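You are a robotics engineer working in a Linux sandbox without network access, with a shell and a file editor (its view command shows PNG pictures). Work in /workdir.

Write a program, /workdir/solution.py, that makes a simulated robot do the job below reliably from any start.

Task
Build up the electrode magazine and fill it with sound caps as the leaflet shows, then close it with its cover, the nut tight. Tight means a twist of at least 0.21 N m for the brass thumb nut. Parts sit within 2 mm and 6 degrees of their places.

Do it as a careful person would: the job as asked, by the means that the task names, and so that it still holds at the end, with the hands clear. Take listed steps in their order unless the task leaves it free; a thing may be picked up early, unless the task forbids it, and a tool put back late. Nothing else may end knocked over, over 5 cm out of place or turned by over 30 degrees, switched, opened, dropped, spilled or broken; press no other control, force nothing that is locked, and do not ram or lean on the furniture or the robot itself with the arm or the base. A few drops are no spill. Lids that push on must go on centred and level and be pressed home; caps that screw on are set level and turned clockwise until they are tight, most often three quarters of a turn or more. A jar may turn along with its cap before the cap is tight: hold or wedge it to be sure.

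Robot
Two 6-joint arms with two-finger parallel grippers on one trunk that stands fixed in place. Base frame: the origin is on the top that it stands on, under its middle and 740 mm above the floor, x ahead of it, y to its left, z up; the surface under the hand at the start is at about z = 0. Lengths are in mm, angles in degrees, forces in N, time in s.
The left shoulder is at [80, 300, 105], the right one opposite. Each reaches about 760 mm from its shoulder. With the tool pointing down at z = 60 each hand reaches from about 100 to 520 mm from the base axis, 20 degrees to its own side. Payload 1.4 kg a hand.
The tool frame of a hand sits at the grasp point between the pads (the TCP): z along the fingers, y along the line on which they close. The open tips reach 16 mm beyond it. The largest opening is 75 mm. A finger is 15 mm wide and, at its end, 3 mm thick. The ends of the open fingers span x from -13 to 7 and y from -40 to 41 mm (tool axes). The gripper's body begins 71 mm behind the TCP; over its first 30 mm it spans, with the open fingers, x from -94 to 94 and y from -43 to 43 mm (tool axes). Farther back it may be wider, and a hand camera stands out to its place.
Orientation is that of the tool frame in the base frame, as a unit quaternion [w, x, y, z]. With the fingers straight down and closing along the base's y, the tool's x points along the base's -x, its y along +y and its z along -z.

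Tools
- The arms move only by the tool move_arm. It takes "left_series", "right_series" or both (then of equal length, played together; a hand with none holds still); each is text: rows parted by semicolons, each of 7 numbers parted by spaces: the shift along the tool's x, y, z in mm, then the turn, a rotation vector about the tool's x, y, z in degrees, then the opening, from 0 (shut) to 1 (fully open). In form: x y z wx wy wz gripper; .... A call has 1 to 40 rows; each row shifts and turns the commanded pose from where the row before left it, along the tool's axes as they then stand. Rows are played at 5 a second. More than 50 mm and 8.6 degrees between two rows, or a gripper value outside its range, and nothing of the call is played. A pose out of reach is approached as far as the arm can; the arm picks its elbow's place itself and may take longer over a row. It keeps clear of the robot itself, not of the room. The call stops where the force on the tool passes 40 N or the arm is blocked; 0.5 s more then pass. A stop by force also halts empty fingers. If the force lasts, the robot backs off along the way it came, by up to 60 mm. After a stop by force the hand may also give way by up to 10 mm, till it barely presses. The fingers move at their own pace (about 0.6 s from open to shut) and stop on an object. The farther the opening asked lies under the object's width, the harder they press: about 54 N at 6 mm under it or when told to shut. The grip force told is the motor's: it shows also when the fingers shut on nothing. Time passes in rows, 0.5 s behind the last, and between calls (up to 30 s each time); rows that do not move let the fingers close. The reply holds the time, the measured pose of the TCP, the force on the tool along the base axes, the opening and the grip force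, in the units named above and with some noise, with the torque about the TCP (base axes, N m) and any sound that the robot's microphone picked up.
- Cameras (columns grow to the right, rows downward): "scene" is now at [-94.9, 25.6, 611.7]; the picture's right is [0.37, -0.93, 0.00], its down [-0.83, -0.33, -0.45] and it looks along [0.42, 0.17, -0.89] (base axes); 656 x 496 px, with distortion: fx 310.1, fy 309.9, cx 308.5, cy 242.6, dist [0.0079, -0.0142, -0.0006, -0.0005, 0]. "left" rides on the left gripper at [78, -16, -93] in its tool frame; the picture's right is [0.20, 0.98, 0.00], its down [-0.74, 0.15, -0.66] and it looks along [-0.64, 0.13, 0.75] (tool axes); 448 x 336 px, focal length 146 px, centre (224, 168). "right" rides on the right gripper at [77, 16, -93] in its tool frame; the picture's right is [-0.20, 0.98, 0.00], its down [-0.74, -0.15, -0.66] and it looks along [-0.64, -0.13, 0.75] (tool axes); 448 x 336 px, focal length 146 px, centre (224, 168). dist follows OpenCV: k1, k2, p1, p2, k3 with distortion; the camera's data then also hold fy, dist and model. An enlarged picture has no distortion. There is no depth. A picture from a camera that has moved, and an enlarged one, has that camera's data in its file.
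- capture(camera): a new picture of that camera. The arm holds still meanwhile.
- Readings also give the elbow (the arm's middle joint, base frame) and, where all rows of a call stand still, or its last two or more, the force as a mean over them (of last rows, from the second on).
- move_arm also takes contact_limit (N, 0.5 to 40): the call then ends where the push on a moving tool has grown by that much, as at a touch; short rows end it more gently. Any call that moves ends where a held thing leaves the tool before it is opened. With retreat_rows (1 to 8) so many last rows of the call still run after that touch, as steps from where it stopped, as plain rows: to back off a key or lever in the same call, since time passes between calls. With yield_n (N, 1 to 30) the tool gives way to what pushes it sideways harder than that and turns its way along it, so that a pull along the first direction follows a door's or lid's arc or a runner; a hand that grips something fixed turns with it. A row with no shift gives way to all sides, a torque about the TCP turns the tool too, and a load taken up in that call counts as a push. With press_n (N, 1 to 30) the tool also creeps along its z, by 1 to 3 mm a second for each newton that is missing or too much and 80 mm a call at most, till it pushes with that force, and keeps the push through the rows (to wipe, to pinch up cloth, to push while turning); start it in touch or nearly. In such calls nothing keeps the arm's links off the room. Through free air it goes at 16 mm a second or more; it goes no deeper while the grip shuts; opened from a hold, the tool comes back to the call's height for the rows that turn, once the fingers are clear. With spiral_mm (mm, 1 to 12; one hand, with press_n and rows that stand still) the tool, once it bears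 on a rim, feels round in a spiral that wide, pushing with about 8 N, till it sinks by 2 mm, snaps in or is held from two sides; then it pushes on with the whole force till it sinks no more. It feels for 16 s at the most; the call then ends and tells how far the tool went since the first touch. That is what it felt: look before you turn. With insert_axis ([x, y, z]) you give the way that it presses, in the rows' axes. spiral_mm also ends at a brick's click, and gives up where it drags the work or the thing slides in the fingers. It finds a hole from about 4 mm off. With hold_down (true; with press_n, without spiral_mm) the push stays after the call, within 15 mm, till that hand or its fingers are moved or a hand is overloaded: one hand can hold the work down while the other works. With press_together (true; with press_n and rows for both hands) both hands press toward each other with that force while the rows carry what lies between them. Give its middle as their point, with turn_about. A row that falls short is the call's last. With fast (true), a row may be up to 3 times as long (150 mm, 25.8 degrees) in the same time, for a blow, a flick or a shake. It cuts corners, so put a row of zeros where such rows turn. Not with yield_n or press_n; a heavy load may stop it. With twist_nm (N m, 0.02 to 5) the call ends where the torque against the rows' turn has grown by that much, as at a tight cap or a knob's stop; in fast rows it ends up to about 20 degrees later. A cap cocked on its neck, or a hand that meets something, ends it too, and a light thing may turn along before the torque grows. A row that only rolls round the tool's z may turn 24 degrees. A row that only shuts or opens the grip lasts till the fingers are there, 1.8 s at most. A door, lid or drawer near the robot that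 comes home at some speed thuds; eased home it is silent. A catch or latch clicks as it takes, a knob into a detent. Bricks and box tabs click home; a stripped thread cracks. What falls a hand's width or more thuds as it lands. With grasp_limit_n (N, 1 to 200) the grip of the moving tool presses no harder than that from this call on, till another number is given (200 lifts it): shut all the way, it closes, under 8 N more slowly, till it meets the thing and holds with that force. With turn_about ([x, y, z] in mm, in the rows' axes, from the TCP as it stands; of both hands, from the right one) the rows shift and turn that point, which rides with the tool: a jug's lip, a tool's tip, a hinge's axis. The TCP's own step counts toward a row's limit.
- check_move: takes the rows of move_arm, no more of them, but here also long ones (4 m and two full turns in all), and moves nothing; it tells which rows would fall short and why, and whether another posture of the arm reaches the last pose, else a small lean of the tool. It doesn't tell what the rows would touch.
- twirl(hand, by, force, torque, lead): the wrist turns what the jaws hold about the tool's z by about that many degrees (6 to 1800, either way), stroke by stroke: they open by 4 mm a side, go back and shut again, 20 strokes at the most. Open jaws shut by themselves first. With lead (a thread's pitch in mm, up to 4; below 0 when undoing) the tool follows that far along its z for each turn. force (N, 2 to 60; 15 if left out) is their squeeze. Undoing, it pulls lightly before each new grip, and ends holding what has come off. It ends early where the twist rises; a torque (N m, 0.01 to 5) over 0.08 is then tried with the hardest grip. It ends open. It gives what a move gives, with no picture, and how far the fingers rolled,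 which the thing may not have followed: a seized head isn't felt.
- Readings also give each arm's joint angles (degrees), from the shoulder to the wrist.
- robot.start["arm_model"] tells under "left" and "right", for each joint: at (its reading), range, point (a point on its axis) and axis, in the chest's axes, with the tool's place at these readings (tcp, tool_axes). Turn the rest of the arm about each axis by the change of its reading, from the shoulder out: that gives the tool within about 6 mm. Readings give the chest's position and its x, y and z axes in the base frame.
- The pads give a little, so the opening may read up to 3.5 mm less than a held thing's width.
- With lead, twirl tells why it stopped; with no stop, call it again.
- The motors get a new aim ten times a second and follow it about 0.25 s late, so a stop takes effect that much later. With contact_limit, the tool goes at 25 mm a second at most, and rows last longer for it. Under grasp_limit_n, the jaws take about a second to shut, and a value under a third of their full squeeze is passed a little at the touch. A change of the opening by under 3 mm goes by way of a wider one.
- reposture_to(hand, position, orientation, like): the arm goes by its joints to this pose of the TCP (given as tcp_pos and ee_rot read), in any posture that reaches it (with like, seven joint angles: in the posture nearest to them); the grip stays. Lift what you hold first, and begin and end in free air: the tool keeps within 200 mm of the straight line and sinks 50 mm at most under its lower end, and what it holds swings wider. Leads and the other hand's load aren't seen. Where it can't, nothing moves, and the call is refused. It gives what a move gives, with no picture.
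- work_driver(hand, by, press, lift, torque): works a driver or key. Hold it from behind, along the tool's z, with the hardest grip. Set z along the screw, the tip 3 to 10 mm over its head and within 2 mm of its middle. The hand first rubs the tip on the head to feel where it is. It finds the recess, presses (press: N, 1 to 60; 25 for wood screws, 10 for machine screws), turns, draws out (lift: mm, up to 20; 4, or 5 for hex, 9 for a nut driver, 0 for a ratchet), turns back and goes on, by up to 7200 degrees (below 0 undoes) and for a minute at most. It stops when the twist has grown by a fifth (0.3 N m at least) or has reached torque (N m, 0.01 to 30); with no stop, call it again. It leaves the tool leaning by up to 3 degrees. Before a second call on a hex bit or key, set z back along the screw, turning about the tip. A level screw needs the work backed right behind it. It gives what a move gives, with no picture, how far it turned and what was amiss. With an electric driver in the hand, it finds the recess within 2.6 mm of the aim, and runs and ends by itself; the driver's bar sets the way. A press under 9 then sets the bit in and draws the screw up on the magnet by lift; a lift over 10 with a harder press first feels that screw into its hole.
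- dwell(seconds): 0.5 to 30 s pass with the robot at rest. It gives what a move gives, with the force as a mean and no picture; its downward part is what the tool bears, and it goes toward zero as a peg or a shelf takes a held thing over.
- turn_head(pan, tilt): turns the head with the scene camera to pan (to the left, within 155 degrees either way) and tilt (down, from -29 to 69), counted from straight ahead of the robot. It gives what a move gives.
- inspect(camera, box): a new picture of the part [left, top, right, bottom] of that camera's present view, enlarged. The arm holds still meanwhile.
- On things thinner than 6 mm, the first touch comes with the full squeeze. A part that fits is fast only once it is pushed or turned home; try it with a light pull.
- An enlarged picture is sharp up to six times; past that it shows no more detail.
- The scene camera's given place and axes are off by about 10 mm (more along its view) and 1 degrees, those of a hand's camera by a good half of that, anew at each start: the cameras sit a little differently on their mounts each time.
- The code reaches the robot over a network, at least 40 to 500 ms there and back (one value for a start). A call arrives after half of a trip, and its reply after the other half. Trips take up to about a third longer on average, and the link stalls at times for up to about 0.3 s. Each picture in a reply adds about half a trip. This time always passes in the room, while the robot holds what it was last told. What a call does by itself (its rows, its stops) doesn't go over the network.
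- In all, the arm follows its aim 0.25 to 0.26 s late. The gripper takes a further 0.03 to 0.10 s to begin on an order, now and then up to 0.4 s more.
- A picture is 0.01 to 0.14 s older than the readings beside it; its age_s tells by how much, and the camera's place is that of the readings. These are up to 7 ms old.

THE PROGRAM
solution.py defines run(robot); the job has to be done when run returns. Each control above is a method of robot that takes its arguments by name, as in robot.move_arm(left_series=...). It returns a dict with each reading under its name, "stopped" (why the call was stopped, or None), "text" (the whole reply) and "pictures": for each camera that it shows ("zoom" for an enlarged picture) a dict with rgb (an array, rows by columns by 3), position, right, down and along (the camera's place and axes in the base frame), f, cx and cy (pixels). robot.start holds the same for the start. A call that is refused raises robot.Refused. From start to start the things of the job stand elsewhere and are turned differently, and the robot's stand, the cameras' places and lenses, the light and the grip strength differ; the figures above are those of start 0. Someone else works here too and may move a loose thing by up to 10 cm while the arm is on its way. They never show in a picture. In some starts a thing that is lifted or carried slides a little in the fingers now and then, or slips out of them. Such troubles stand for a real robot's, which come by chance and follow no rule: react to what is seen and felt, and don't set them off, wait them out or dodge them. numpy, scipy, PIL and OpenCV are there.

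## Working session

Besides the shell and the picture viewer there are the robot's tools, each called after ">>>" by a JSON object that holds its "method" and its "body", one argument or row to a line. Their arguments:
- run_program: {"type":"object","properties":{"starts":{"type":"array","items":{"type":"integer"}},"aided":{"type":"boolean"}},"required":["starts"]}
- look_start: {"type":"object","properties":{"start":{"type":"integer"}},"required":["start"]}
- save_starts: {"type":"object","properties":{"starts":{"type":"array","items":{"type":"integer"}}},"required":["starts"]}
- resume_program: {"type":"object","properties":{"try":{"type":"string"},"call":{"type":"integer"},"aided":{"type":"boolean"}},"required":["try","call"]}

Start 0 reads:
time_s: 0.0
left_tcp_pos: [396.2, 291.8, 116.6]
left_ee_rot: [-0.004, -0.003, 1.0, -0.011]
left_contact_force: [-0.1, 0.5, -0.4]
left_torque: [0.01, 0.03, 0.02]
left_opening: 75.1
left_gripper_force: 0.0
left_joint angles: [0.6, 24.7, 0.0, 76.5, 79.3, 88.8, 0.9]
left_elbow: [190.0, 299.0, 345.0]
right_tcp_pos: [390.3, -219.1, 122.8]
right_ee_rot: [-0.003, -0.006, 1.0, 0.009]
right_contact_force: [-0.1, -0.1, 0.1]
right_torque: [0.03, -0.02, 0.0]
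right_opening: 75.1
right_gripper_force: 0.0
right_joint angles: [11.8, 25.2, 0.0, 74.3, 80.7, 89.0, 11.1]
right_elbow: [190.0, -272.9, 344.0]
chest position: [0.1, 0.1, 104.8]
chest axes: [[1.0, 0.0, 0.0], [0.0, 1.0, 0.0], [0.0, 0.0, 1.0]]
head pan, tilt: [21.5, 63.0]
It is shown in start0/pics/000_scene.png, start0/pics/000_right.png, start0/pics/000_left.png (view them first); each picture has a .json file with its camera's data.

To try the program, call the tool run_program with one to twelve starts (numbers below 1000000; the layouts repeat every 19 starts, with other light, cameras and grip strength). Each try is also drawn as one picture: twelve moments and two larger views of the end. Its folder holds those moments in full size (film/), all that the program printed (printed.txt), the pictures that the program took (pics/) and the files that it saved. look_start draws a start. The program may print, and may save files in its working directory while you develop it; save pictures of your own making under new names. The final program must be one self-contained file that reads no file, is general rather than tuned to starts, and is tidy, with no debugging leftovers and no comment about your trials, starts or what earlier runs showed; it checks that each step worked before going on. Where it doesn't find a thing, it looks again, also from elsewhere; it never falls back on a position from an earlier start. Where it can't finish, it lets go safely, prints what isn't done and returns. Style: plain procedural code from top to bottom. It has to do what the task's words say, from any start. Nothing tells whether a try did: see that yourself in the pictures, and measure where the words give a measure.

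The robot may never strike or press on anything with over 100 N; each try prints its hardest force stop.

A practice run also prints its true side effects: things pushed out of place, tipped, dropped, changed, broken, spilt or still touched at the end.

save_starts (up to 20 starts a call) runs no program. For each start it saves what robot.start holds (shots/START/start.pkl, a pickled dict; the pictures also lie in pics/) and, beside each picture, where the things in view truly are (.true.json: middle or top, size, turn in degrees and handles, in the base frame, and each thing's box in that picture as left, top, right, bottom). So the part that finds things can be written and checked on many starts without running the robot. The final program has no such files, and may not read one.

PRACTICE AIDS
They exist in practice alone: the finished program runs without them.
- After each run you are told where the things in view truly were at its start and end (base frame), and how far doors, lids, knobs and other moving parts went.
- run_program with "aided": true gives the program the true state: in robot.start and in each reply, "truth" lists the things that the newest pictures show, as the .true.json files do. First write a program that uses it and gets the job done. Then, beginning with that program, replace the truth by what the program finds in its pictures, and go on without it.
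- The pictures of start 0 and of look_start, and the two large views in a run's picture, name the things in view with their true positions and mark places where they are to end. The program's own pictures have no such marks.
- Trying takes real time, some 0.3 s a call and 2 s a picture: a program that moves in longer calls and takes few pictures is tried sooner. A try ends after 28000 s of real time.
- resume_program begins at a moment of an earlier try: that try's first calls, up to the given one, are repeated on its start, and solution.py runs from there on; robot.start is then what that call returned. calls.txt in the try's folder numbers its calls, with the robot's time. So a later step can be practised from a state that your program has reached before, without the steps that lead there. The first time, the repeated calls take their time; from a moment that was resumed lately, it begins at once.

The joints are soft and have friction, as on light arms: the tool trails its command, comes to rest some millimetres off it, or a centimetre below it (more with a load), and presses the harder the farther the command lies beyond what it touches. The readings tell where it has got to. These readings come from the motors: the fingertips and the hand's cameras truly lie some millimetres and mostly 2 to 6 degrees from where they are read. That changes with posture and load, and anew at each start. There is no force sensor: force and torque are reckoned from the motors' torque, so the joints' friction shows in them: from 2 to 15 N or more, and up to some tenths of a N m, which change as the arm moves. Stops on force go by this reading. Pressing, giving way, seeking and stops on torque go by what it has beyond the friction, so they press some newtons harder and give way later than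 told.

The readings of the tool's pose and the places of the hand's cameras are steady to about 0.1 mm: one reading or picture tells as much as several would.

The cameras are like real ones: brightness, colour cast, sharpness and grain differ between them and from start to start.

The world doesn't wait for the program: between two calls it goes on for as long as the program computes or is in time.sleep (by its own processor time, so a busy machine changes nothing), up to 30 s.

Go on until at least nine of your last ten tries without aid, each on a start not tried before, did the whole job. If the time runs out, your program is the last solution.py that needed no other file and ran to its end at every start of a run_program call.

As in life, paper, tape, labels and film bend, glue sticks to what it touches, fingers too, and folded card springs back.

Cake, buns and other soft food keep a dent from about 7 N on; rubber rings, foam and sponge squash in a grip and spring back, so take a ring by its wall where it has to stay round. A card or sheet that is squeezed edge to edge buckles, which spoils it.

```bash
cd /workdir; ls -laR . | head -50; nproc; free -g; python3 -c "import cv2, numpy, scipy; print(cv2.__version__, numpy.__version__, scipy.__version__)"; for f in start0/pics/*.json; do echo $f; cat $f; echo; done
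```

```text
.:
total 16
drwxr-xr-x  4 agent agent 4096 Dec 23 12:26 .
drwxr-xr-x 22 root  root  4096 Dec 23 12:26 ..
drwxr-xr-x  2 agent agent 4096 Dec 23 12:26 pics
drwxr-xr-x  3 agent agent 4096 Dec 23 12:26 start0

./pics:
total 8
drwxr-xr-x 2 agent agent 4096 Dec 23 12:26 .
drwxr-xr-x 4 agent agent 4096 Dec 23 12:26 ..

./start0:
total 12
drwxr-xr-x 3 agent agent 4096 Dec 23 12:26 .
drwxr-xr-x 4 agent agent 4096 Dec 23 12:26 ..
drwxr-xr-x 2 agent agent 4096 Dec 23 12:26 pics

./start0/pics:
total 868
drwxr-xr-x 2 agent agent   4096 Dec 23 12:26 .
drwxr-xr-x 3 agent agent   4096 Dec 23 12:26 ..
-rw-r--r-- 1 agent agent    193 Jan  1  1970 000_left.json
-rw-r--r-- 1 agent agent 224043 Jan  1  1970 000_left.png
-rw-r--r-- 1 agent agent    197 Jan  1  1970 000_right.json
-rw-r--r-- 1 agent agent 219428 Jan  1  1970 000_right.png
-rw-r--r-- 1 agent agent    274 Jan  1  1970 000_scene.json
-rw-r--r-- 1 agent agent 419034 Jan  1  1970 000_scene.png
2
               total        used        free      shared  buff/cache   available
Mem:               3           0           3           0           0           3
Swap:              0           0           0
4.12.0 2.3.5 1.16.1
start0/pics/000_left.json
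{"position": [320.1, 277.8, 211.1], "right": [-0.2076, 0.978, -0.0195], "down": [0.7427, 0.1705, 0.6475], "along": [0.6366, 0.12, -0.7618], "f": 146.3, "cx": 224.0, "cy": 168.0, "age_s": 0.037}
start0/pics/000_right.json
{"position": [314.2, -205.9, 217.1], "right": [0.1908, 0.9816, 0.0151], "down": [0.7451, -0.1548, 0.6488], "along": [0.6391, -0.1125, -0.7608], "f": 146.3, "cx": 224.0, "cy": 168.0, "age_s": 0.046}
start0/pics/000_scene.json
{"position": [-94.9, 25.6, 611.7], "right": [0.3664, -0.9304, 0.0], "down": [-0.8293, -0.3266, -0.4534], "along": [0.4219, 0.1661, -0.8913], "f": 310.1, "cx": 308.5, "cy": 242.6, "fy": 309.9, "dist": [0.0079, -0.0142, -0.0006, -0.0005, 0], "model": "radial", "age_s": 0.042}
```

View /workdir/start0/pics/000_scene.png

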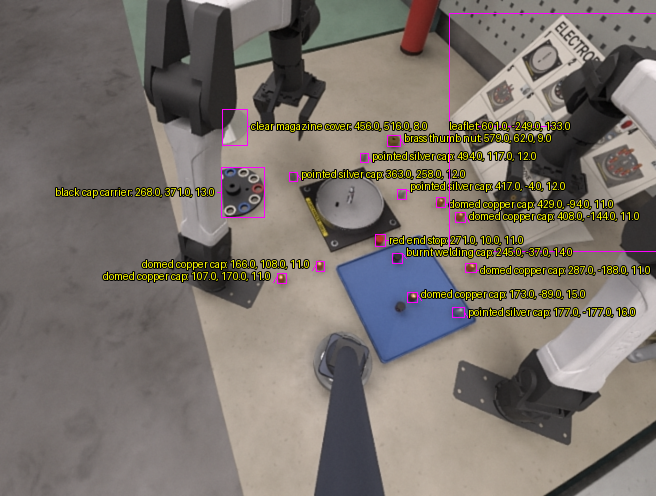

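View /workdir/start0/pics/000_right.png

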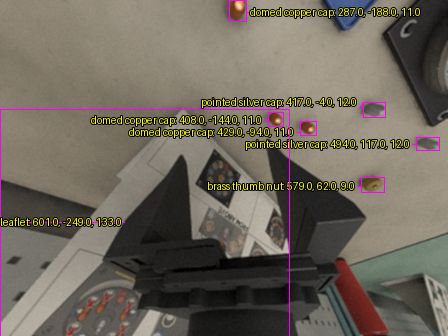

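View /workdir/start0/pics/000_left.png

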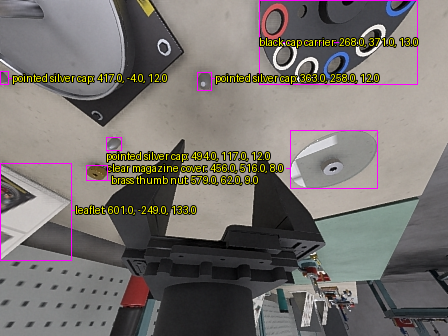

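>>> {"method": "save_starts", "body": {
  "starts": [0,1,2,3,4,5,6,7,8,9,10,11,12,13,14,15,16,17,18]
}}

```text
shots/0: start.pkl, pics/000_scene.true.json, pics/000_right.true.json, pics/000_left.true.json
shots/1: start.pkl, pics/000_scene.true.json, pics/000_right.true.json, pics/000_left.true.json
shots/2: start.pkl, pics/000_scene.true.json, pics/000_right.true.json, pics/000_left.true.json
shots/3: start.pkl, pics/000_scene.true.json, pics/000_right.true.json, pics/000_left.true.json
shots/4: start.pkl, pics/000_scene.true.json, pics/000_right.true.json, pics/000_left.true.json
shots/5: start.pkl, pics/000_scene.true.json, pics/000_right.true.json, pics/000_left.true.json
shots/6: start.pkl, pics/000_scene.true.json, pics/000_right.true.json, pics/000_left.true.json
shots/7: start.pkl, pics/000_scene.true.json, pics/000_right.true.json, pics/000_left.true.json
shots/8: start.pkl, pics/000_scene.true.json, pics/000_right.true.json, pics/000_left.true.json
shots/9: start.pkl, pics/000_scene.true.json, pics/000_right.true.json, pics/000_left.true.json
shots/10: start.pkl, pics/000_scene.true.json, pics/000_right.true.json, pics/000_left.true.json
shots/11: start.pkl, pics/000_scene.true.json, pics/000_right.true.json, pics/000_left.true.json
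shots/12: start.pkl, pics/000_scene.true.json, pics/000_right.true.json, pics/000_left.true.json
shots/13: start.pkl, pics/000_scene.true.json, pics/000_right.true.json, pics/000_left.true.json
shots/14: start.pkl, pics/000_scene.true.json, pics/000_right.true.json, pics/000_left.true.json
shots/15: start.pkl, pics/000_scene.true.json, pics/000_right.true.json, pics/000_left.true.json
shots/16: start.pkl, pics/000_scene.true.json, pics/000_right.true.json, pics/000_left.true.json
shots/17: start.pkl, pics/000_scene.true.json, pics/000_right.true.json, pics/000_left.true.json
shots/18: start.pkl, pics/000_scene.true.json, pics/000_right.true.json, pics/000_left.true.json
```

>>> {"method": "look_start", "body": {
  "start": 1
}}

```text
time_s: 0.0
left_tcp_pos: [400.0, 291.9, 112.7]
left_ee_rot: [0.002, -0.005, 1.0, -0.01]
left_contact_force: [-0.8, -0.9, -0.3]
left_torque: [0.02, -0.06, 0.01]
left_opening: 75.0
left_gripper_force: 0.0
left_joint angles: [0.6, 24.8, 0.0, 77.0, 78.0, 88.8, 1.2]
left_elbow: [191.0, 299.2, 345.1]
right_tcp_pos: [400.8, -292.5, 122.0]
right_ee_rot: [-0.002, 0.004, 1.0, 0.011]
right_contact_force: [-0.4, -0.1, 0.0]
right_torque: [0.03, -0.06, -0.01]
right_opening: 75.0
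right_gripper_force: 0.0
right_joint angles: [0.5, 25.7, 0.0, 73.6, 80.9, 88.7, 1.0]
right_elbow: [195.0, -298.9, 343.1]
chest position: [-0.1, 0.0, 104.9]
chest axes: [[1.0, 0.0, 0.0], [0.0, 1.0, 0.0], [0.0, 0.0, 1.0]]
head pan, tilt: [-7.7, 54.8]
pictures: runs/002_start1/pics/000_scene.png, runs/002_start1/pics/000_right.png, runs/002_start1/pics/000_left.png
```

```bash
cd /workdir; ls shots/0 shots/0/pics; cat shots/0/pics/000_scene.true.json | python3 -m json.tool --compact | head -c 6000; echo; python3 -c "
import pickle
s=pickle.load(open('shots/0/start.pkl','rb'))
for k,v in s.items():
    if k=='pictures':
        for c,p in v.items(): print(c,{a:(b if a!='rgb' else b.shape) for a,b in p.items()})
    else: print(k,':',v)
"
```

```text
shots/0:
pics
start.pkl

shots/0/pics:
000_left.json
000_left.png
000_left.true.json
000_right.json
000_right.png
000_right.true.json
000_scene.json
000_scene.png
000_scene.true.json
{"time_s":0.0,"things":[{"name":"black cap carrier","centre":[268.0,371.0,13.0],"size":[143.0,143.0,25.0],"yaw":29.0,"tilt":0,"foot_top_z":[0.0,25.0],"box":[221,167,264,217]},{"name":"red end stop","centre":[271.0,10.0,11.0],"size":[19.0,19.0,22.0],"yaw":-103.0,"tilt":0,"foot_top_z":[0.0,22.0],"box":[375,234,385,246]},{"name":"domed copper cap","centre":[287.0,-188.0,11.0],"size":[16.0,16.0,22.0],"yaw":123.0,"tilt":0,"foot_top_z":[0.0,22.0],"box":[465,263,476,272]},{"name":"domed copper cap","centre":[107.0,170.0,11.0],"size":[16.0,16.0,22.0],"yaw":-62.0,"tilt":0,"foot_top_z":[0.0,22.0],"box":[277,273,286,283]},{"name":"pointed silver cap","centre":[177.0,-177.0,16.0],"size":[16.0,16.0,23.0],"yaw":-168.0,"tilt":0,"foot_top_z":[4.0,27.0],"box":[452,307,464,317]},{"name":"domed copper cap","centre":[408.0,-144.0,11.0],"size":[16.0,16.0,22.0],"yaw":32.0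,"tilt":0,"foot_top_z":[0.0,22.0],"box":[455,212,465,222]},{"name":"pointed silver cap","centre":[417.0,-4.0,12.0],"size":[16.0,16.0,23.0],"yaw":-117.0,"tilt":0,"foot_top_z":[0.0,23.0],"box":[397,189,406,199]},{"name":"pointed silver cap","centre":[363.0,258.0,12.0],"size":[16.0,16.0,23.0],"yaw":-144.0,"tilt":0,"foot_top_z":[0.0,23.0],"box":[289,172,297,181]},{"name":"domed copper cap","centre":[429.0,-94.0,11.0],"size":[16.0,16.0,22.0],"yaw":9.0,"tilt":0,"foot_top_z":[0.0,22.0],"box":[436,197,445,207]},{"name":"domed copper cap","centre":[173.0,-89.0,15.0],"size":[16.0,16.0,22.0],"yaw":-11.0,"tilt":0,"foot_top_z":[4.0,26.0],"box":[407,292,417,302]},{"name":"pointed silver cap","centre":[494.0,117.0,12.0],"size":[16.0,16.0,23.0],"yaw":-76.0,"tilt":0,"foot_top_z":[0.0,23.0],"box":[360,153,368,162]},{"name":"domed copper cap","centre":[166.0,108.0,11.0],"size":[16.0,16.0,22.0],"yaw":-133.0,"tilt":0,"foot_top_z":[0.0,22.0],"box":[316,261,324,271]},{"name":"clear magazine cover","centre":[456.0,516.0,8.0],"size":[148.0,148.0,16.0],"yaw":175.0,"tilt":0,"foot_top_z":[0.0,16.0],"box":[222,109,247,145]},{"name":"brass thumb nut","centre":[579.0,62.0,9.0],"size":[32.0,32.0,18.0],"yaw":-82.0,"tilt":0,"foot_top_z":[0.0,18.0],"box":[387,135,400,146]},{"name":"leaflet","centre":[601.0,-249.0,133.0],"size":[420.0,193.0,265.0],"yaw":-149.0,"tilt":0,"foot_top_z":[0.0,265.0],"box":[449,13,671,251]},{"name":"burnt welding cap","centre":[245.0,-37.0,14.0],"size":[18.0,18.0,19.0],"yaw":-135.0,"tilt":0,"foot_top_z":[4.0,23.0],"box":[392,253,402,263]}]}

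stopped : None
text : time_s: 0.0
left_tcp_pos: [396.2, 291.8, 116.6]
left_ee_rot: [-0.004, -0.003, 1.0, -0.011]
left_contact_force: [-0.1, 0.5, -0.4]
left_torque: [0.01, 0.03, 0.02]
left_opening: 75.1
left_gripper_force: 0.0
left_joint angles: [0.6, 24.7, 0.0, 76.5, 79.3, 88.8, 0.9]
left_elbow: [190.0, 299.0, 345.0]
right_tcp_pos: [390.3, -219.1, 122.8]
right_ee_rot: [-0.003, -0.006, 1.0, 0.009]
right_contact_force: [-0.1, -0.1, 0.1]
right_torque: [0.03, -0.02, 0.0]
right_opening: 75.1
right_gripper_force: 0.0
right_joint angles: [11.8, 25.2, 0.0, 74.3, 80.7, 89.0, 11.1]
right_elbow: [190.0, -272.9, 344.0]
chest position: [0.1, 0.1, 104.8]
chest axes: [[1.0, 0.0, 0.0], [0.0, 1.0, 0.0], [0.0, 0.0, 1.0]]
head pan, tilt: [21.5, 63.0]
time_s : 0.0
left_tcp_pos : [396.2, 291.8, 116.6]
left_ee_rot : [-0.004, -0.003, 1.0, -0.011]
left_contact_force : [-0.1, 0.5, -0.4]
left_torque : [0.01, 0.03, 0.02]
left_opening : 75.1
left_gripper_force : 0.0
left_joint angles : [0.6, 24.7, 0.0, 76.5, 79.3, 88.8, 0.9]
left_elbow : [190.0, 299.0, 345.0]
right_tcp_pos : [390.3, -219.1, 122.8]
right_ee_rot : [-0.003, -0.006, 1.0, 0.009]
right_contact_force : [-0.1, -0.1, 0.1]
right_torque : [0.03, -0.02, 0.0]
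right_opening : 75.1
right_gripper_force : 0.0
right_joint angles : [11.8, 25.2, 0.0, 74.3, 80.7, 89.0, 11.1]
right_elbow : [190.0, -272.9, 344.0]
chest position : [0.1, 0.1, 104.8]
chest axes : [[1.0, 0.0, 0.0], [0.0, 1.0, 0.0], [0.0, 0.0, 1.0]]
head pan, tilt : [21.5, 63.0]
scene {'position': array([-94.9,  25.6, 611.7]), 'right': array([ 0.3664, -0.9304,  0.    ]), 'down': array([-0.8293, -0.3266, -0.4534]), 'along': array([ 0.4219,  0.1661, -0.8913]), 'f': 310.1, 'cx': 308.5, 'cy': 242.6, 'fy': 309.9, 'dist': array([ 0.0079, -0.0142, -0.0006, -0.0005,  0.    ]), 'model': 'radial', 'age_s': 0.042, 'rgb': (496, 656, 3)}
right {'position': array([ 314.2, -205.9,  217.1]), 'right': array([0.1908, 0.9816, 0.0151]), 'down': array([ 0.7451, -0.1548,  0.6488]), 'along': array([ 0.6391, -0.1125, -0.7608]), 'f': 146.3, 'cx': 224.0, 'cy': 168.0, 'age_s': 0.046, 'rgb': (336, 448, 3)}
left {'position': array([320.1, 277.8, 211.1]), 'right': array([-0.2076,  0.978 , -0.0195]), 'down': array([0.7427, 0.1705, 0.6475]), 'along': array([ 0.6366,  0.12  , -0.7618]), 'f': 146.3, 'cx': 224.0, 'cy': 168.0, 'age_s': 0.037, 'rgb': (336, 448, 3)}
arm_model : {'left': {'at': [0.65, 24.65, 0.0, 76.49, 79.29, 88.77, 0.91], 'range': [[-148.0, 173.0], [-88.0, 118.0], [0.0, 0.0], [2.0, 175.0], [-88.0, 88.0], [2.0, 178.0], [-118.0, 118.0]], 'point': [[60.0, 300.0, -40.9], [80.0, 299.7, 0.0], [80.0, 299.7, 0.0], [190.1, 298.5, 240.0], [442.1, 295.7, 251.5], [481.0, 295.3, 177.2], [441.2, 294.9, 142.2]], 'axis': [[0.0, 0.0, -1.0], [0.0113, 0.9999, 0.0], [0.0, 0.0, 0.0], [0.0113, 0.9999, 0.0], [0.0113, 0.9999, 0.0], [0.9999, -0.0113, -0.0076], [0.0078, 0.0215, 0.9997]], 'slides': [False, False, False, False, False, False, False], 'tcp': [396.2, 291.9, 11.6], 'tool_axes': [[-1.0, -0.0046, 0.0079], [-0.0048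, 0.9998, -0.0214], [-0.0078, -0.0215, -0.9997]]}, 'right': {'at': [11.84, 25.21, 0.0, 74.29, 80.73, 88.96, 11.11], 'range': [[-148.0, 173.0], [-88.0, 118.0], [0.0, 0.0], [2.0, 175.0], [-88.0, 88.0], [2.0, 178.0], [-118.0, 118.0]], 'point': [[60.0, -300.0, -40.9], [79.6, -295.9, 0.0], [79.6, -295.9, 0.0], [189.6, -272.8, 238.9], [435.8, -221.2, 257.6], [474.2, -213.2, 183.4], [435.3, -220.7, 148.3]], 'axis': [[0.0, 0.0, 1.0], [-0.2051, 0.9787, 0.0], [0.0, 0.0, 0.0], [-0.2051, 0.9787, 0.0], [-0.2051, 0.9787, 0.0], [-0.9787, -0.2051, 0.0041], [-0.0077, 0.0169, -0.9998]], 'slides': [False, False, False, False, False, False, False], 'tcp': [390.3, -219.1, 17.7], 'tool_axes': [[-0.9999, -0.0127, 0.0075], [-0.0126, 0.9998, 0.0169], [-0.0077, 0.0169, -0.9998]]}}
```

View /workdir/runs/002_start1/pics/000_scene.png

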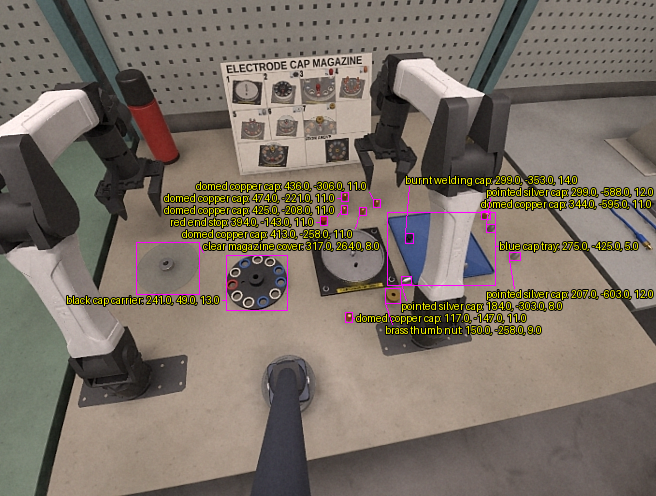

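```bash
cd /workdir; cat > solution.py <<'EOF'
def run(robot):
    for box in ([215,45,385,185],[220,60,305,125],[290,55,380,120],[222,105,300,180],[290,100,380,175],[215,240,305,315],[305,215,415,310],[125,230,215,305],[310,180,400,240],[380,200,500,300]):
        r=robot.inspect(camera="scene",box=box)
        p=r["pictures"]
        print({k:{a:(b if a!='rgb' else b.shape) for a,b in v.items()} for k,v in p.items()})
    print(r["text"])
    print(r.keys())
    import pprint
    pprint.pprint(robot.start["truth"])
    print([a for a in dir(robot)])
EOF
python3 - <<'EOF'
import pickle,numpy as np
from PIL import Image
ims=[]
for i in range(19):
    s=pickle.load(open(f'/workdir/shots/{i}/start.pkl','rb'))
    ims.append(s['pictures']['scene']['rgb'])
ims.append(np.zeros_like(ims[0]))
for k in range(5):
    a=ims[4*k:4*k+4]
    Image.fromarray(np.vstack([np.hstack(a[:2]),np.hstack(a[2:])])).save(f'/workdir/pics/sheet{k}.png')
EOF
```

```text
(no output)
```

>>> {"method": "run_program", "body": {
  "starts": [1],
  "aided": true
}}

```text
start 1: the program ran to its end; ended at 5 s after 10 calls; force stops 0; side effects: none; picture: runs/003_start1/film.png
truly, at the start (base frame, mm): black cap carrier middle [241.0, 49.0, 13.0], turned -177.0 degrees; red end stop middle [394.0, -143.0, 11.0], turned -99.0 degrees; domed copper cap middle [117.0, -147.0, 11.0], turned 77.0 degrees; domed copper cap middle [474.0, -221.0, 11.0], turned -20.0 degrees; pointed silver cap middle [207.0, -603.0, 12.0], turned 123.0 degrees; domed copper cap middle [344.0, -595.0, 11.0], turned -139.0 degrees; pointed silver cap middle [299.0, -588.0, 12.0], turned -36.0 degrees; domed copper cap middle [436.0, -306.0, 11.0], turned -40.0 degrees; domed copper cap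 middle [425.0, -208.0, 11.0], turned 25.0 degrees; pointed silver cap middle [184.0, -303.0, 8.0], turned -168.0 degrees; domed copper cap middle [413.0, -258.0, 11.0], turned 64.0 degrees; clear magazine cover middle [317.0, 264.0, 8.0], turned 127.0 degrees; brass thumb nut middle [150.0, -258.0, 9.0], turned -6.0 degrees; burnt welding cap middle [299.0, -353.0, 14.0], turned -90.0 degrees; blue cap tray middle [275.0, -425.0, 5.0], turned -90.0 degrees; burnt welding cap middle [251.0, -449.0, 14.0], turned -90.0 degrees
truly, at the end (base frame, mm): black cap carrier middle [241.0, 49.0, 13.0], turned -177.0 degrees; red end stop middle [394.0, -143.0, 11.0], turned -99.0 degrees; domed copper cap middle [117.0, -147.0, 11.0], turned 77.0 degrees; domed copper cap middle [474.0, -221.0, 11.0], turned -20.0 degrees; pointed silver cap middle [207.0, -603.0, 12.0], turned 123.0 degrees; domed copper cap middle [344.0, -595.0, 11.0], turned -139.0 degrees; pointed silver cap middle [196.0, -455.0, 16.0], turned 17.0 degrees; pointed silver cap middle [299.0, -588.0, 12.0], turned -36.0 degrees; domed copper cap middle [436.0, -306.0, 11.0], turned -40.0 degrees; domed copper cap middle [425.0, -208.0, 11.0], turned 25.0 degrees; pointed silver cap middle [184.0, -303.0, 8.0], turned -168.0 degrees; domed copper cap middle [413.0, -258.0, 11.0], turned 64.0 degrees; clear magazine cover middle [317.0, 264.0, 8.0], turned 127.0 degrees; brass thumb nut middle [150.0, -258.0, 9.0], turned -6.0 degrees; burnt welding cap middle [299.0, -353.0, 14.0], turned -90.0 degrees; blue cap tray middle [275.0, -425.0, 5.0], turned -90.0 degrees
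2.0],
  'tilt': 0,
  'yaw': 77.0},
 {'centre': [474.0, -221.0, 11.0],
  'foot_top_z': [0.0, 22.0],
  'name': 'domed copper cap',
  'size': [16.0, 16.0, 22.0],
  'tilt': 0,
  'yaw': -20.0},
 {'centre': [207.0, -603.0, 12.0],
  'foot_top_z': [0.0, 23.0],
  'name': 'pointed silver cap',
  'size': [16.0, 16.0, 23.0],
  'tilt': 0,
  'yaw': 123.0},
 {'centre': [344.0, -595.0, 11.0],
  'foot_top_z': [0.0, 22.0],
  'name': 'domed copper cap',
  'size': [16.0, 16.0, 22.0],
  'tilt': 0,
  'yaw': -139.0},
 {'centre': [299.0, -588.0, 12.0],
  'foot_top_z': [0.0, 23.0],
  'name': 'pointed silver cap',
  'size': [16.0, 16.0, 23.0],
  'tilt': 0,
  'yaw': -36.0},
 {'centre': [436.0, -306.0, 11.0],
  'foot_top_z': [0.0, 22.0],
  'name': 'domed copper cap',
  'size': [16.0, 16.0, 22.0],
  'tilt': 0,
  'yaw': -40.0},
 {'centre': [425.0, -208.0, 11.0],
  'foot_top_z': [0.0, 22.0],
  'name': 'domed copper cap',
  'size': [16.0, 16.0, 22.0],
  'tilt': 0,
  'yaw': 25.0},
 {'centre': [184.0, -303.0, 8.0],
  'foot_top_z': [-2.0, 17.0],
  'name': 'pointed silver cap',
  'size': [16.0, 16.0, 23.0],
  'tilt': 90,
  'yaw': -168.0},
 {'centre': [413.0, -258.0, 11.0],
  'foot_top_z': [0.0, 22.0],
  'name': 'domed copper cap',
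  'size': [16.0, 16.0, 22.0],
  'tilt': 0,
  'yaw': 64.0},
 {'centre': [317.0, 264.0, 8.0],
  'foot_top_z': [0.0, 16.0],
  'name': 'clear magazine cover',
  'size': [148.0, 148.0, 16.0],
  'tilt': 0,
  'yaw': 127.0},
 {'centre': [150.0, -258.0, 9.0],
  'foot_top_z': [0.0, 18.0],
  'name': 'brass thumb nut',
  'size': [32.0, 32.0, 18.0],
  'tilt': 0,
  'yaw': -6.0},
 {'centre': [299.0, -353.0, 14.0],
  'foot_top_z': [4.0, 23.0],
  'name': 'burnt welding cap',
  'size': [18.0, 18.0, 19.0],
  'tilt': 0,
  'yaw': -90.0},
 {'centre': [275.0, -425.0, 5.0],
  'foot_top_z': [0.0, 9.0],
  'name': 'blue cap tray',
  'size': [210.0, 210.0, 9.0],
  'tilt': 0,
  'yaw': -90.0},
 {'centre': [251.0, -449.0, 14.0],
  'foot_top_z': [4.0, 23.0],
  'name': 'burnt welding cap',
  'size': [18.0, 18.0, 19.0],
  'tilt': 0,
  'yaw': -90.0}]
['Refused', '__class__', '__delattr__', '__dict__', '__dir__', '__doc__', '__eq__', '__firstlineno__', '__format__', '__ge__', '__getattr__', '__getattribute__', '__getstate__', '__gt__', '__hash__', '__init__', '__init_subclass__', '__le__', '__lt__', '__module__', '__ne__', '__new__', '__reduce__', '__reduce_ex__', '__repr__', '__setattr__', '__sizeof__', '__static_attributes__', '__str__', '__subclasshook__', '__weakref__', '_answer', '_n', 'start']
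```

```bash
cd /workdir; ls -R runs/003_start1; head -c 3000 runs/003_start1/printed.txt; cat runs/003_start1/calls.txt
```

```text
runs/003_start1:
calls.txt
film
film.png
pics
printed.txt
solution.py

runs/003_start1/film:
00_0s.png
01_0s.png
02_0s.png
03_0s.png
04_0s.png
05_0s.png
06_5s.png
07_5s.png
08_5s.png
09_5s.png
10_5s.png
11_5s.png

runs/003_start1/pics:
000_left.json
000_left.png
000_right.json
000_right.png
000_scene.json
000_scene.png
001_zoom.json
001_zoom.png
002_zoom.json
002_zoom.png
003_zoom.json
003_zoom.png
004_zoom.json
004_zoom.png
005_zoom.json
005_zoom.png
006_zoom.json
006_zoom.png
007_zoom.json
007_zoom.png
008_zoom.json
008_zoom.png
009_zoom.json
009_zoom.png
010_zoom.json
010_zoom.png
{'zoom': {'position': array([-79.8, -10.9, 622.5]), 'right': array([-0.1347, -0.9909,  0.    ]), 'down': array([-0.81  ,  0.1101, -0.576 ]), 'along': array([ 0.5707, -0.0776, -0.8175]), 'f': 1033.1, 'cx': 358.0, 'cy': 707.5, 'age_s': 0.041, 'rgb': (502, 656, 3)}}
{'zoom': {'position': array([-79.8, -10.9, 622.5]), 'right': array([-0.1347, -0.9909,  0.    ]), 'down': array([-0.81  ,  0.1101, -0.576 ]), 'along': array([ 0.5707, -0.0776, -0.8175]), 'f': 2226.8, 'cx': 681.9, 'cy': 1408.1, 'age_s': 0.026, 'rgb': (502, 656, 3)}}
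{'zoom': {'position': array([-79.8, -10.9, 622.5]), 'right': array([-0.1347, -0.9909,  0.    ]), 'down': array([-0.81  ,  0.1101, -0.576 ]), 'along': array([ 0.5707, -0.0776, -0.8175]), 'f': 2103.7, 'cx': 134.2, 'cy': 1381.0, 'age_s': 0.034, 'rgb': (502, 656, 3)}}
{'zoom': {'position': array([-79.8, -10.9, 622.5]), 'right': array([-0.1347, -0.9909,  0.    ]), 'down': array([-0.81  ,  0.1101, -0.576 ]), 'along': array([ 0.5707, -0.0776, -0.8175]), 'f': 1932.1, 'cx': 645.5, 'cy': 920.6, 'age_s': 0.03, 'rgb': (502, 656, 3)}}
{'zoom': {'position': array([-79.8, -10.9, 622.5]), 'right': array([-0.1347, -0.9909,  0.    ]), 'down': array([-0.81  ,  0.1101, -0.576 ]), 'along': array([ 0.5707, -0.0776, -0.8175]), 'f': 1932.1, 'cx': 150.6, 'cy': 954.3, 'age_s': 0.035, 'rgb': (502, 656, 3)}}
{'zoom': {'position': array([-79.8, -10.9, 622.5]), 'right': array([-0.1347, -0.9909,  0.    ]), 'down': array([-0.81  ,  0.1101, -0.576 ]), 'along': array([ 0.5707, -0.0776, -0.8175]), 'f': 1927.2, 'cx': 651.5, 'cy': 17.4, 'age_s': 0.043, 'rgb': (502, 656, 3)}}
{'zoom': {'position': array([-79.8, -10.9, 622.5]), 'right': array([-0.1347, -0.9909,  0.    ]), 'down': array([-0.81  ,  0.1101, -0.576 ]), 'along': array([ 0.5707, -0.0776, -0.8175]), 'f': 1521.7, 'cx': 56.1, 'cy': 145.4, 'age_s': 0.015, 'rgb': (502, 656, 3)}}
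{'zoom': {'position': array([-79.8, -10.9, 622.5]), 'right': array([-0.1347, -0.9909,  0.    ]), 'down': array([-0.81  ,  0.1101, -0.576 ]), 'along': array([ 0.5707, -0.0776, -0.8175]), 'f': 1927.2, 'cx': 1252.2, 'cy': 84.2, 'age_s': 0.041, 'rgb': (502, 656, 3)}}
{'zoom': {'position': array([-79.8, -10.9, 622.5]), 'right': array([-0.1347, -0.9909,  0.    ]), 'down': array([-0.81  ,  0.1101, -0.576 ]), 'along': array([ 0.5707, -0.0776, -0.8175]), 'f': 2101.5, 'cx': -11.0, 'cy': 488.4, 'age_s': 0.046, 'rgb': (502, 656, 3)}}
{'zoom': {'position': array([-79.8, -10.9, 622.5]), 'right': array([-0.1347, -0.9909,  0.    ]), 'down': array([-0.81  ,  0.1101, -0.576 ]), 'along': array([ 0.5707, -0.0776, -0.8175]), 'f': 1443.7, 'cx': -330.8, 'cy': 213.3, 'age_s': 0.018, 'rgb': (502, 656, 3)}}
5.01 times; it has an f, cx and cy of its own
dict_keys(['stopped', 'text', '5.01 times; it has an f, cx and cy of its own', 'truth', 'pictures'])
[{'centre': [241.0, 49.0, 13.0],
  'foot_top_z': [0.0, 25.0],
  'name': 'black cap carrier',
  'size': [143.0, 143.0, 25.0],
  'tilt': 0,
  'yaw': -177.0},
 {'centre': [394.0, -143.0, 11.0],
  'foot_top_z': [0.0, 1 0.2 s inspect
2 0.7 s inspect
3 1.2 s inspect
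4 1.8 s inspect
5 2.3 s inspect
6 2.8 s inspect
7 3.3 s inspect
8 3.9 s inspect
9 4.4 s inspect
10 5.0 s inspect
```

View /workdir/runs/003_start1/film.png

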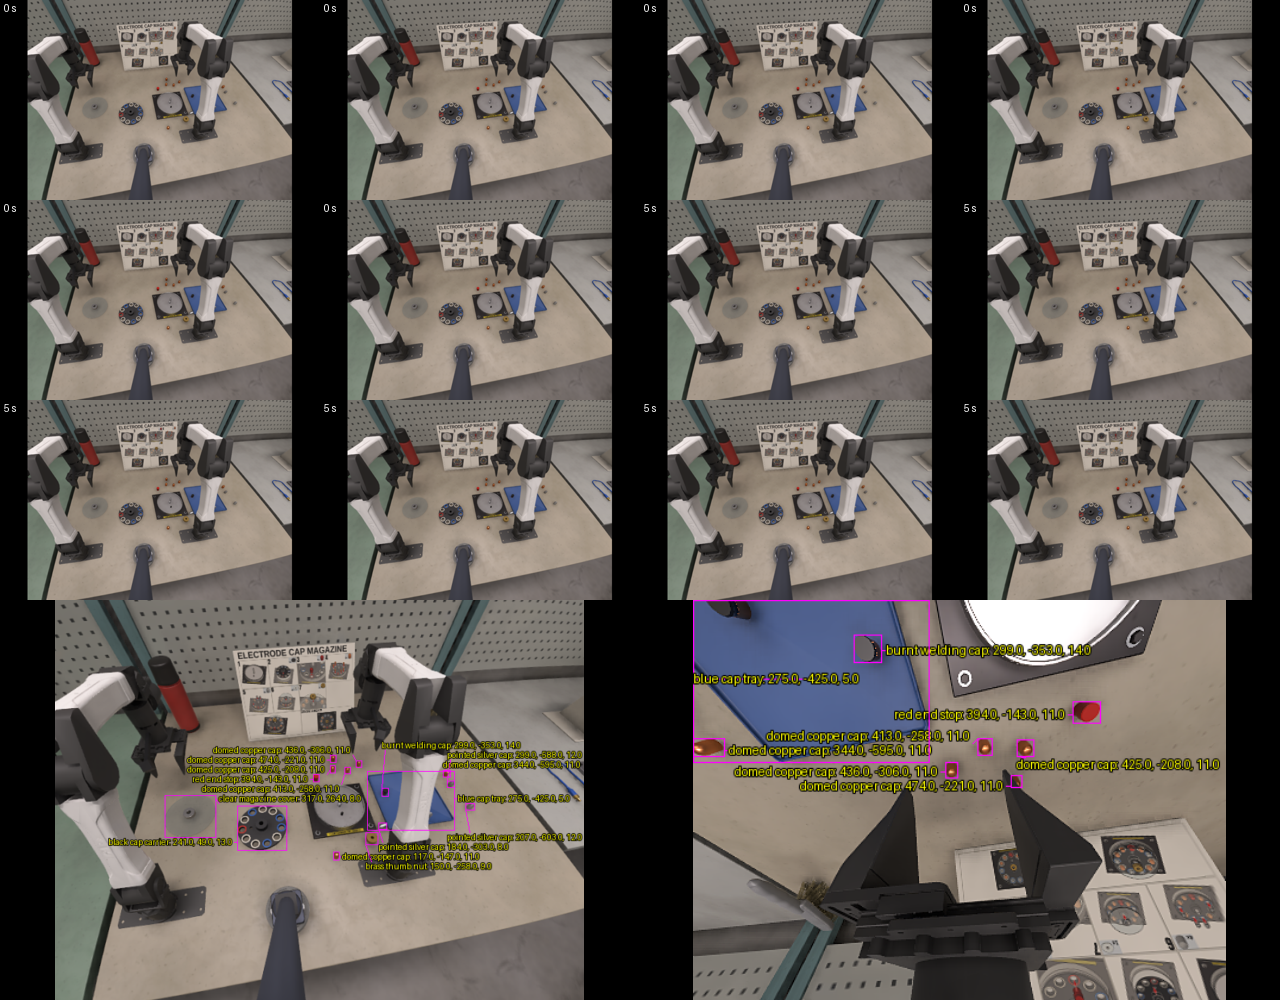

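View /workdir/runs/003_start1/pics/001_zoom.png

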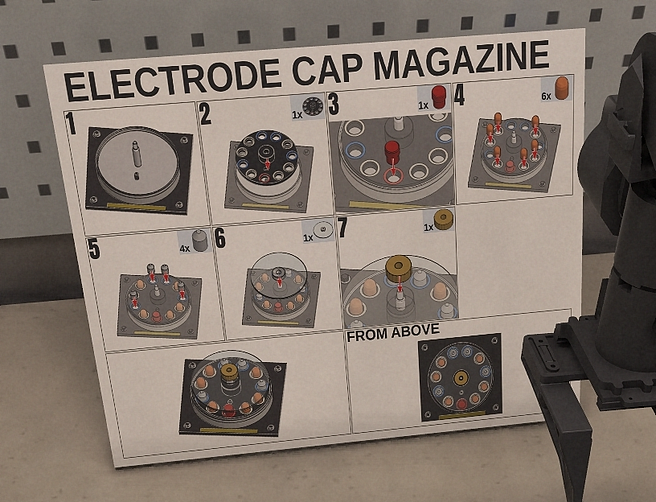

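```bash
cd /workdir; cat > sheet.py <<'EOF'
import sys,numpy as np
from PIL import Image,ImageDraw
def sheet(files,out,cols=2,scale=1.0):
    ims=[Image.open(f).convert('RGB') for f in files]
    w=int(max(i.width for i in ims)*scale);h=int(max(i.height for i in ims)*scale)
    rows=(len(ims)+cols-1)//cols
    S=Image.new('RGB',(w*cols,h*rows))
    for k,(i,f) in enumerate(zip(ims,files)):
        i=i.resize((int(i.width*scale),int(i.height*scale)),Image.LANCZOS)
        ImageDraw.Draw(i).text((3,3),'/'.join(f.split('/')[-3:]).replace('pics/',''),fill=(255,255,0))
        S.paste(i,((k%cols)*w,(k//cols)*h))
    S.save(out)
if __name__=='__main__':
    sheet(sys.argv[4:],sys.argv[1],int(sys.argv[2]),float(sys.argv[3]))
EOF
python3 sheet.py pics/a.png 2 1 runs/003_start1/pics/00[2-5]_zoom.png; python3 sheet.py pics/b.png 2 1 runs/003_start1/pics/00[6-9]_zoom.png
```

```text
(no output)
```

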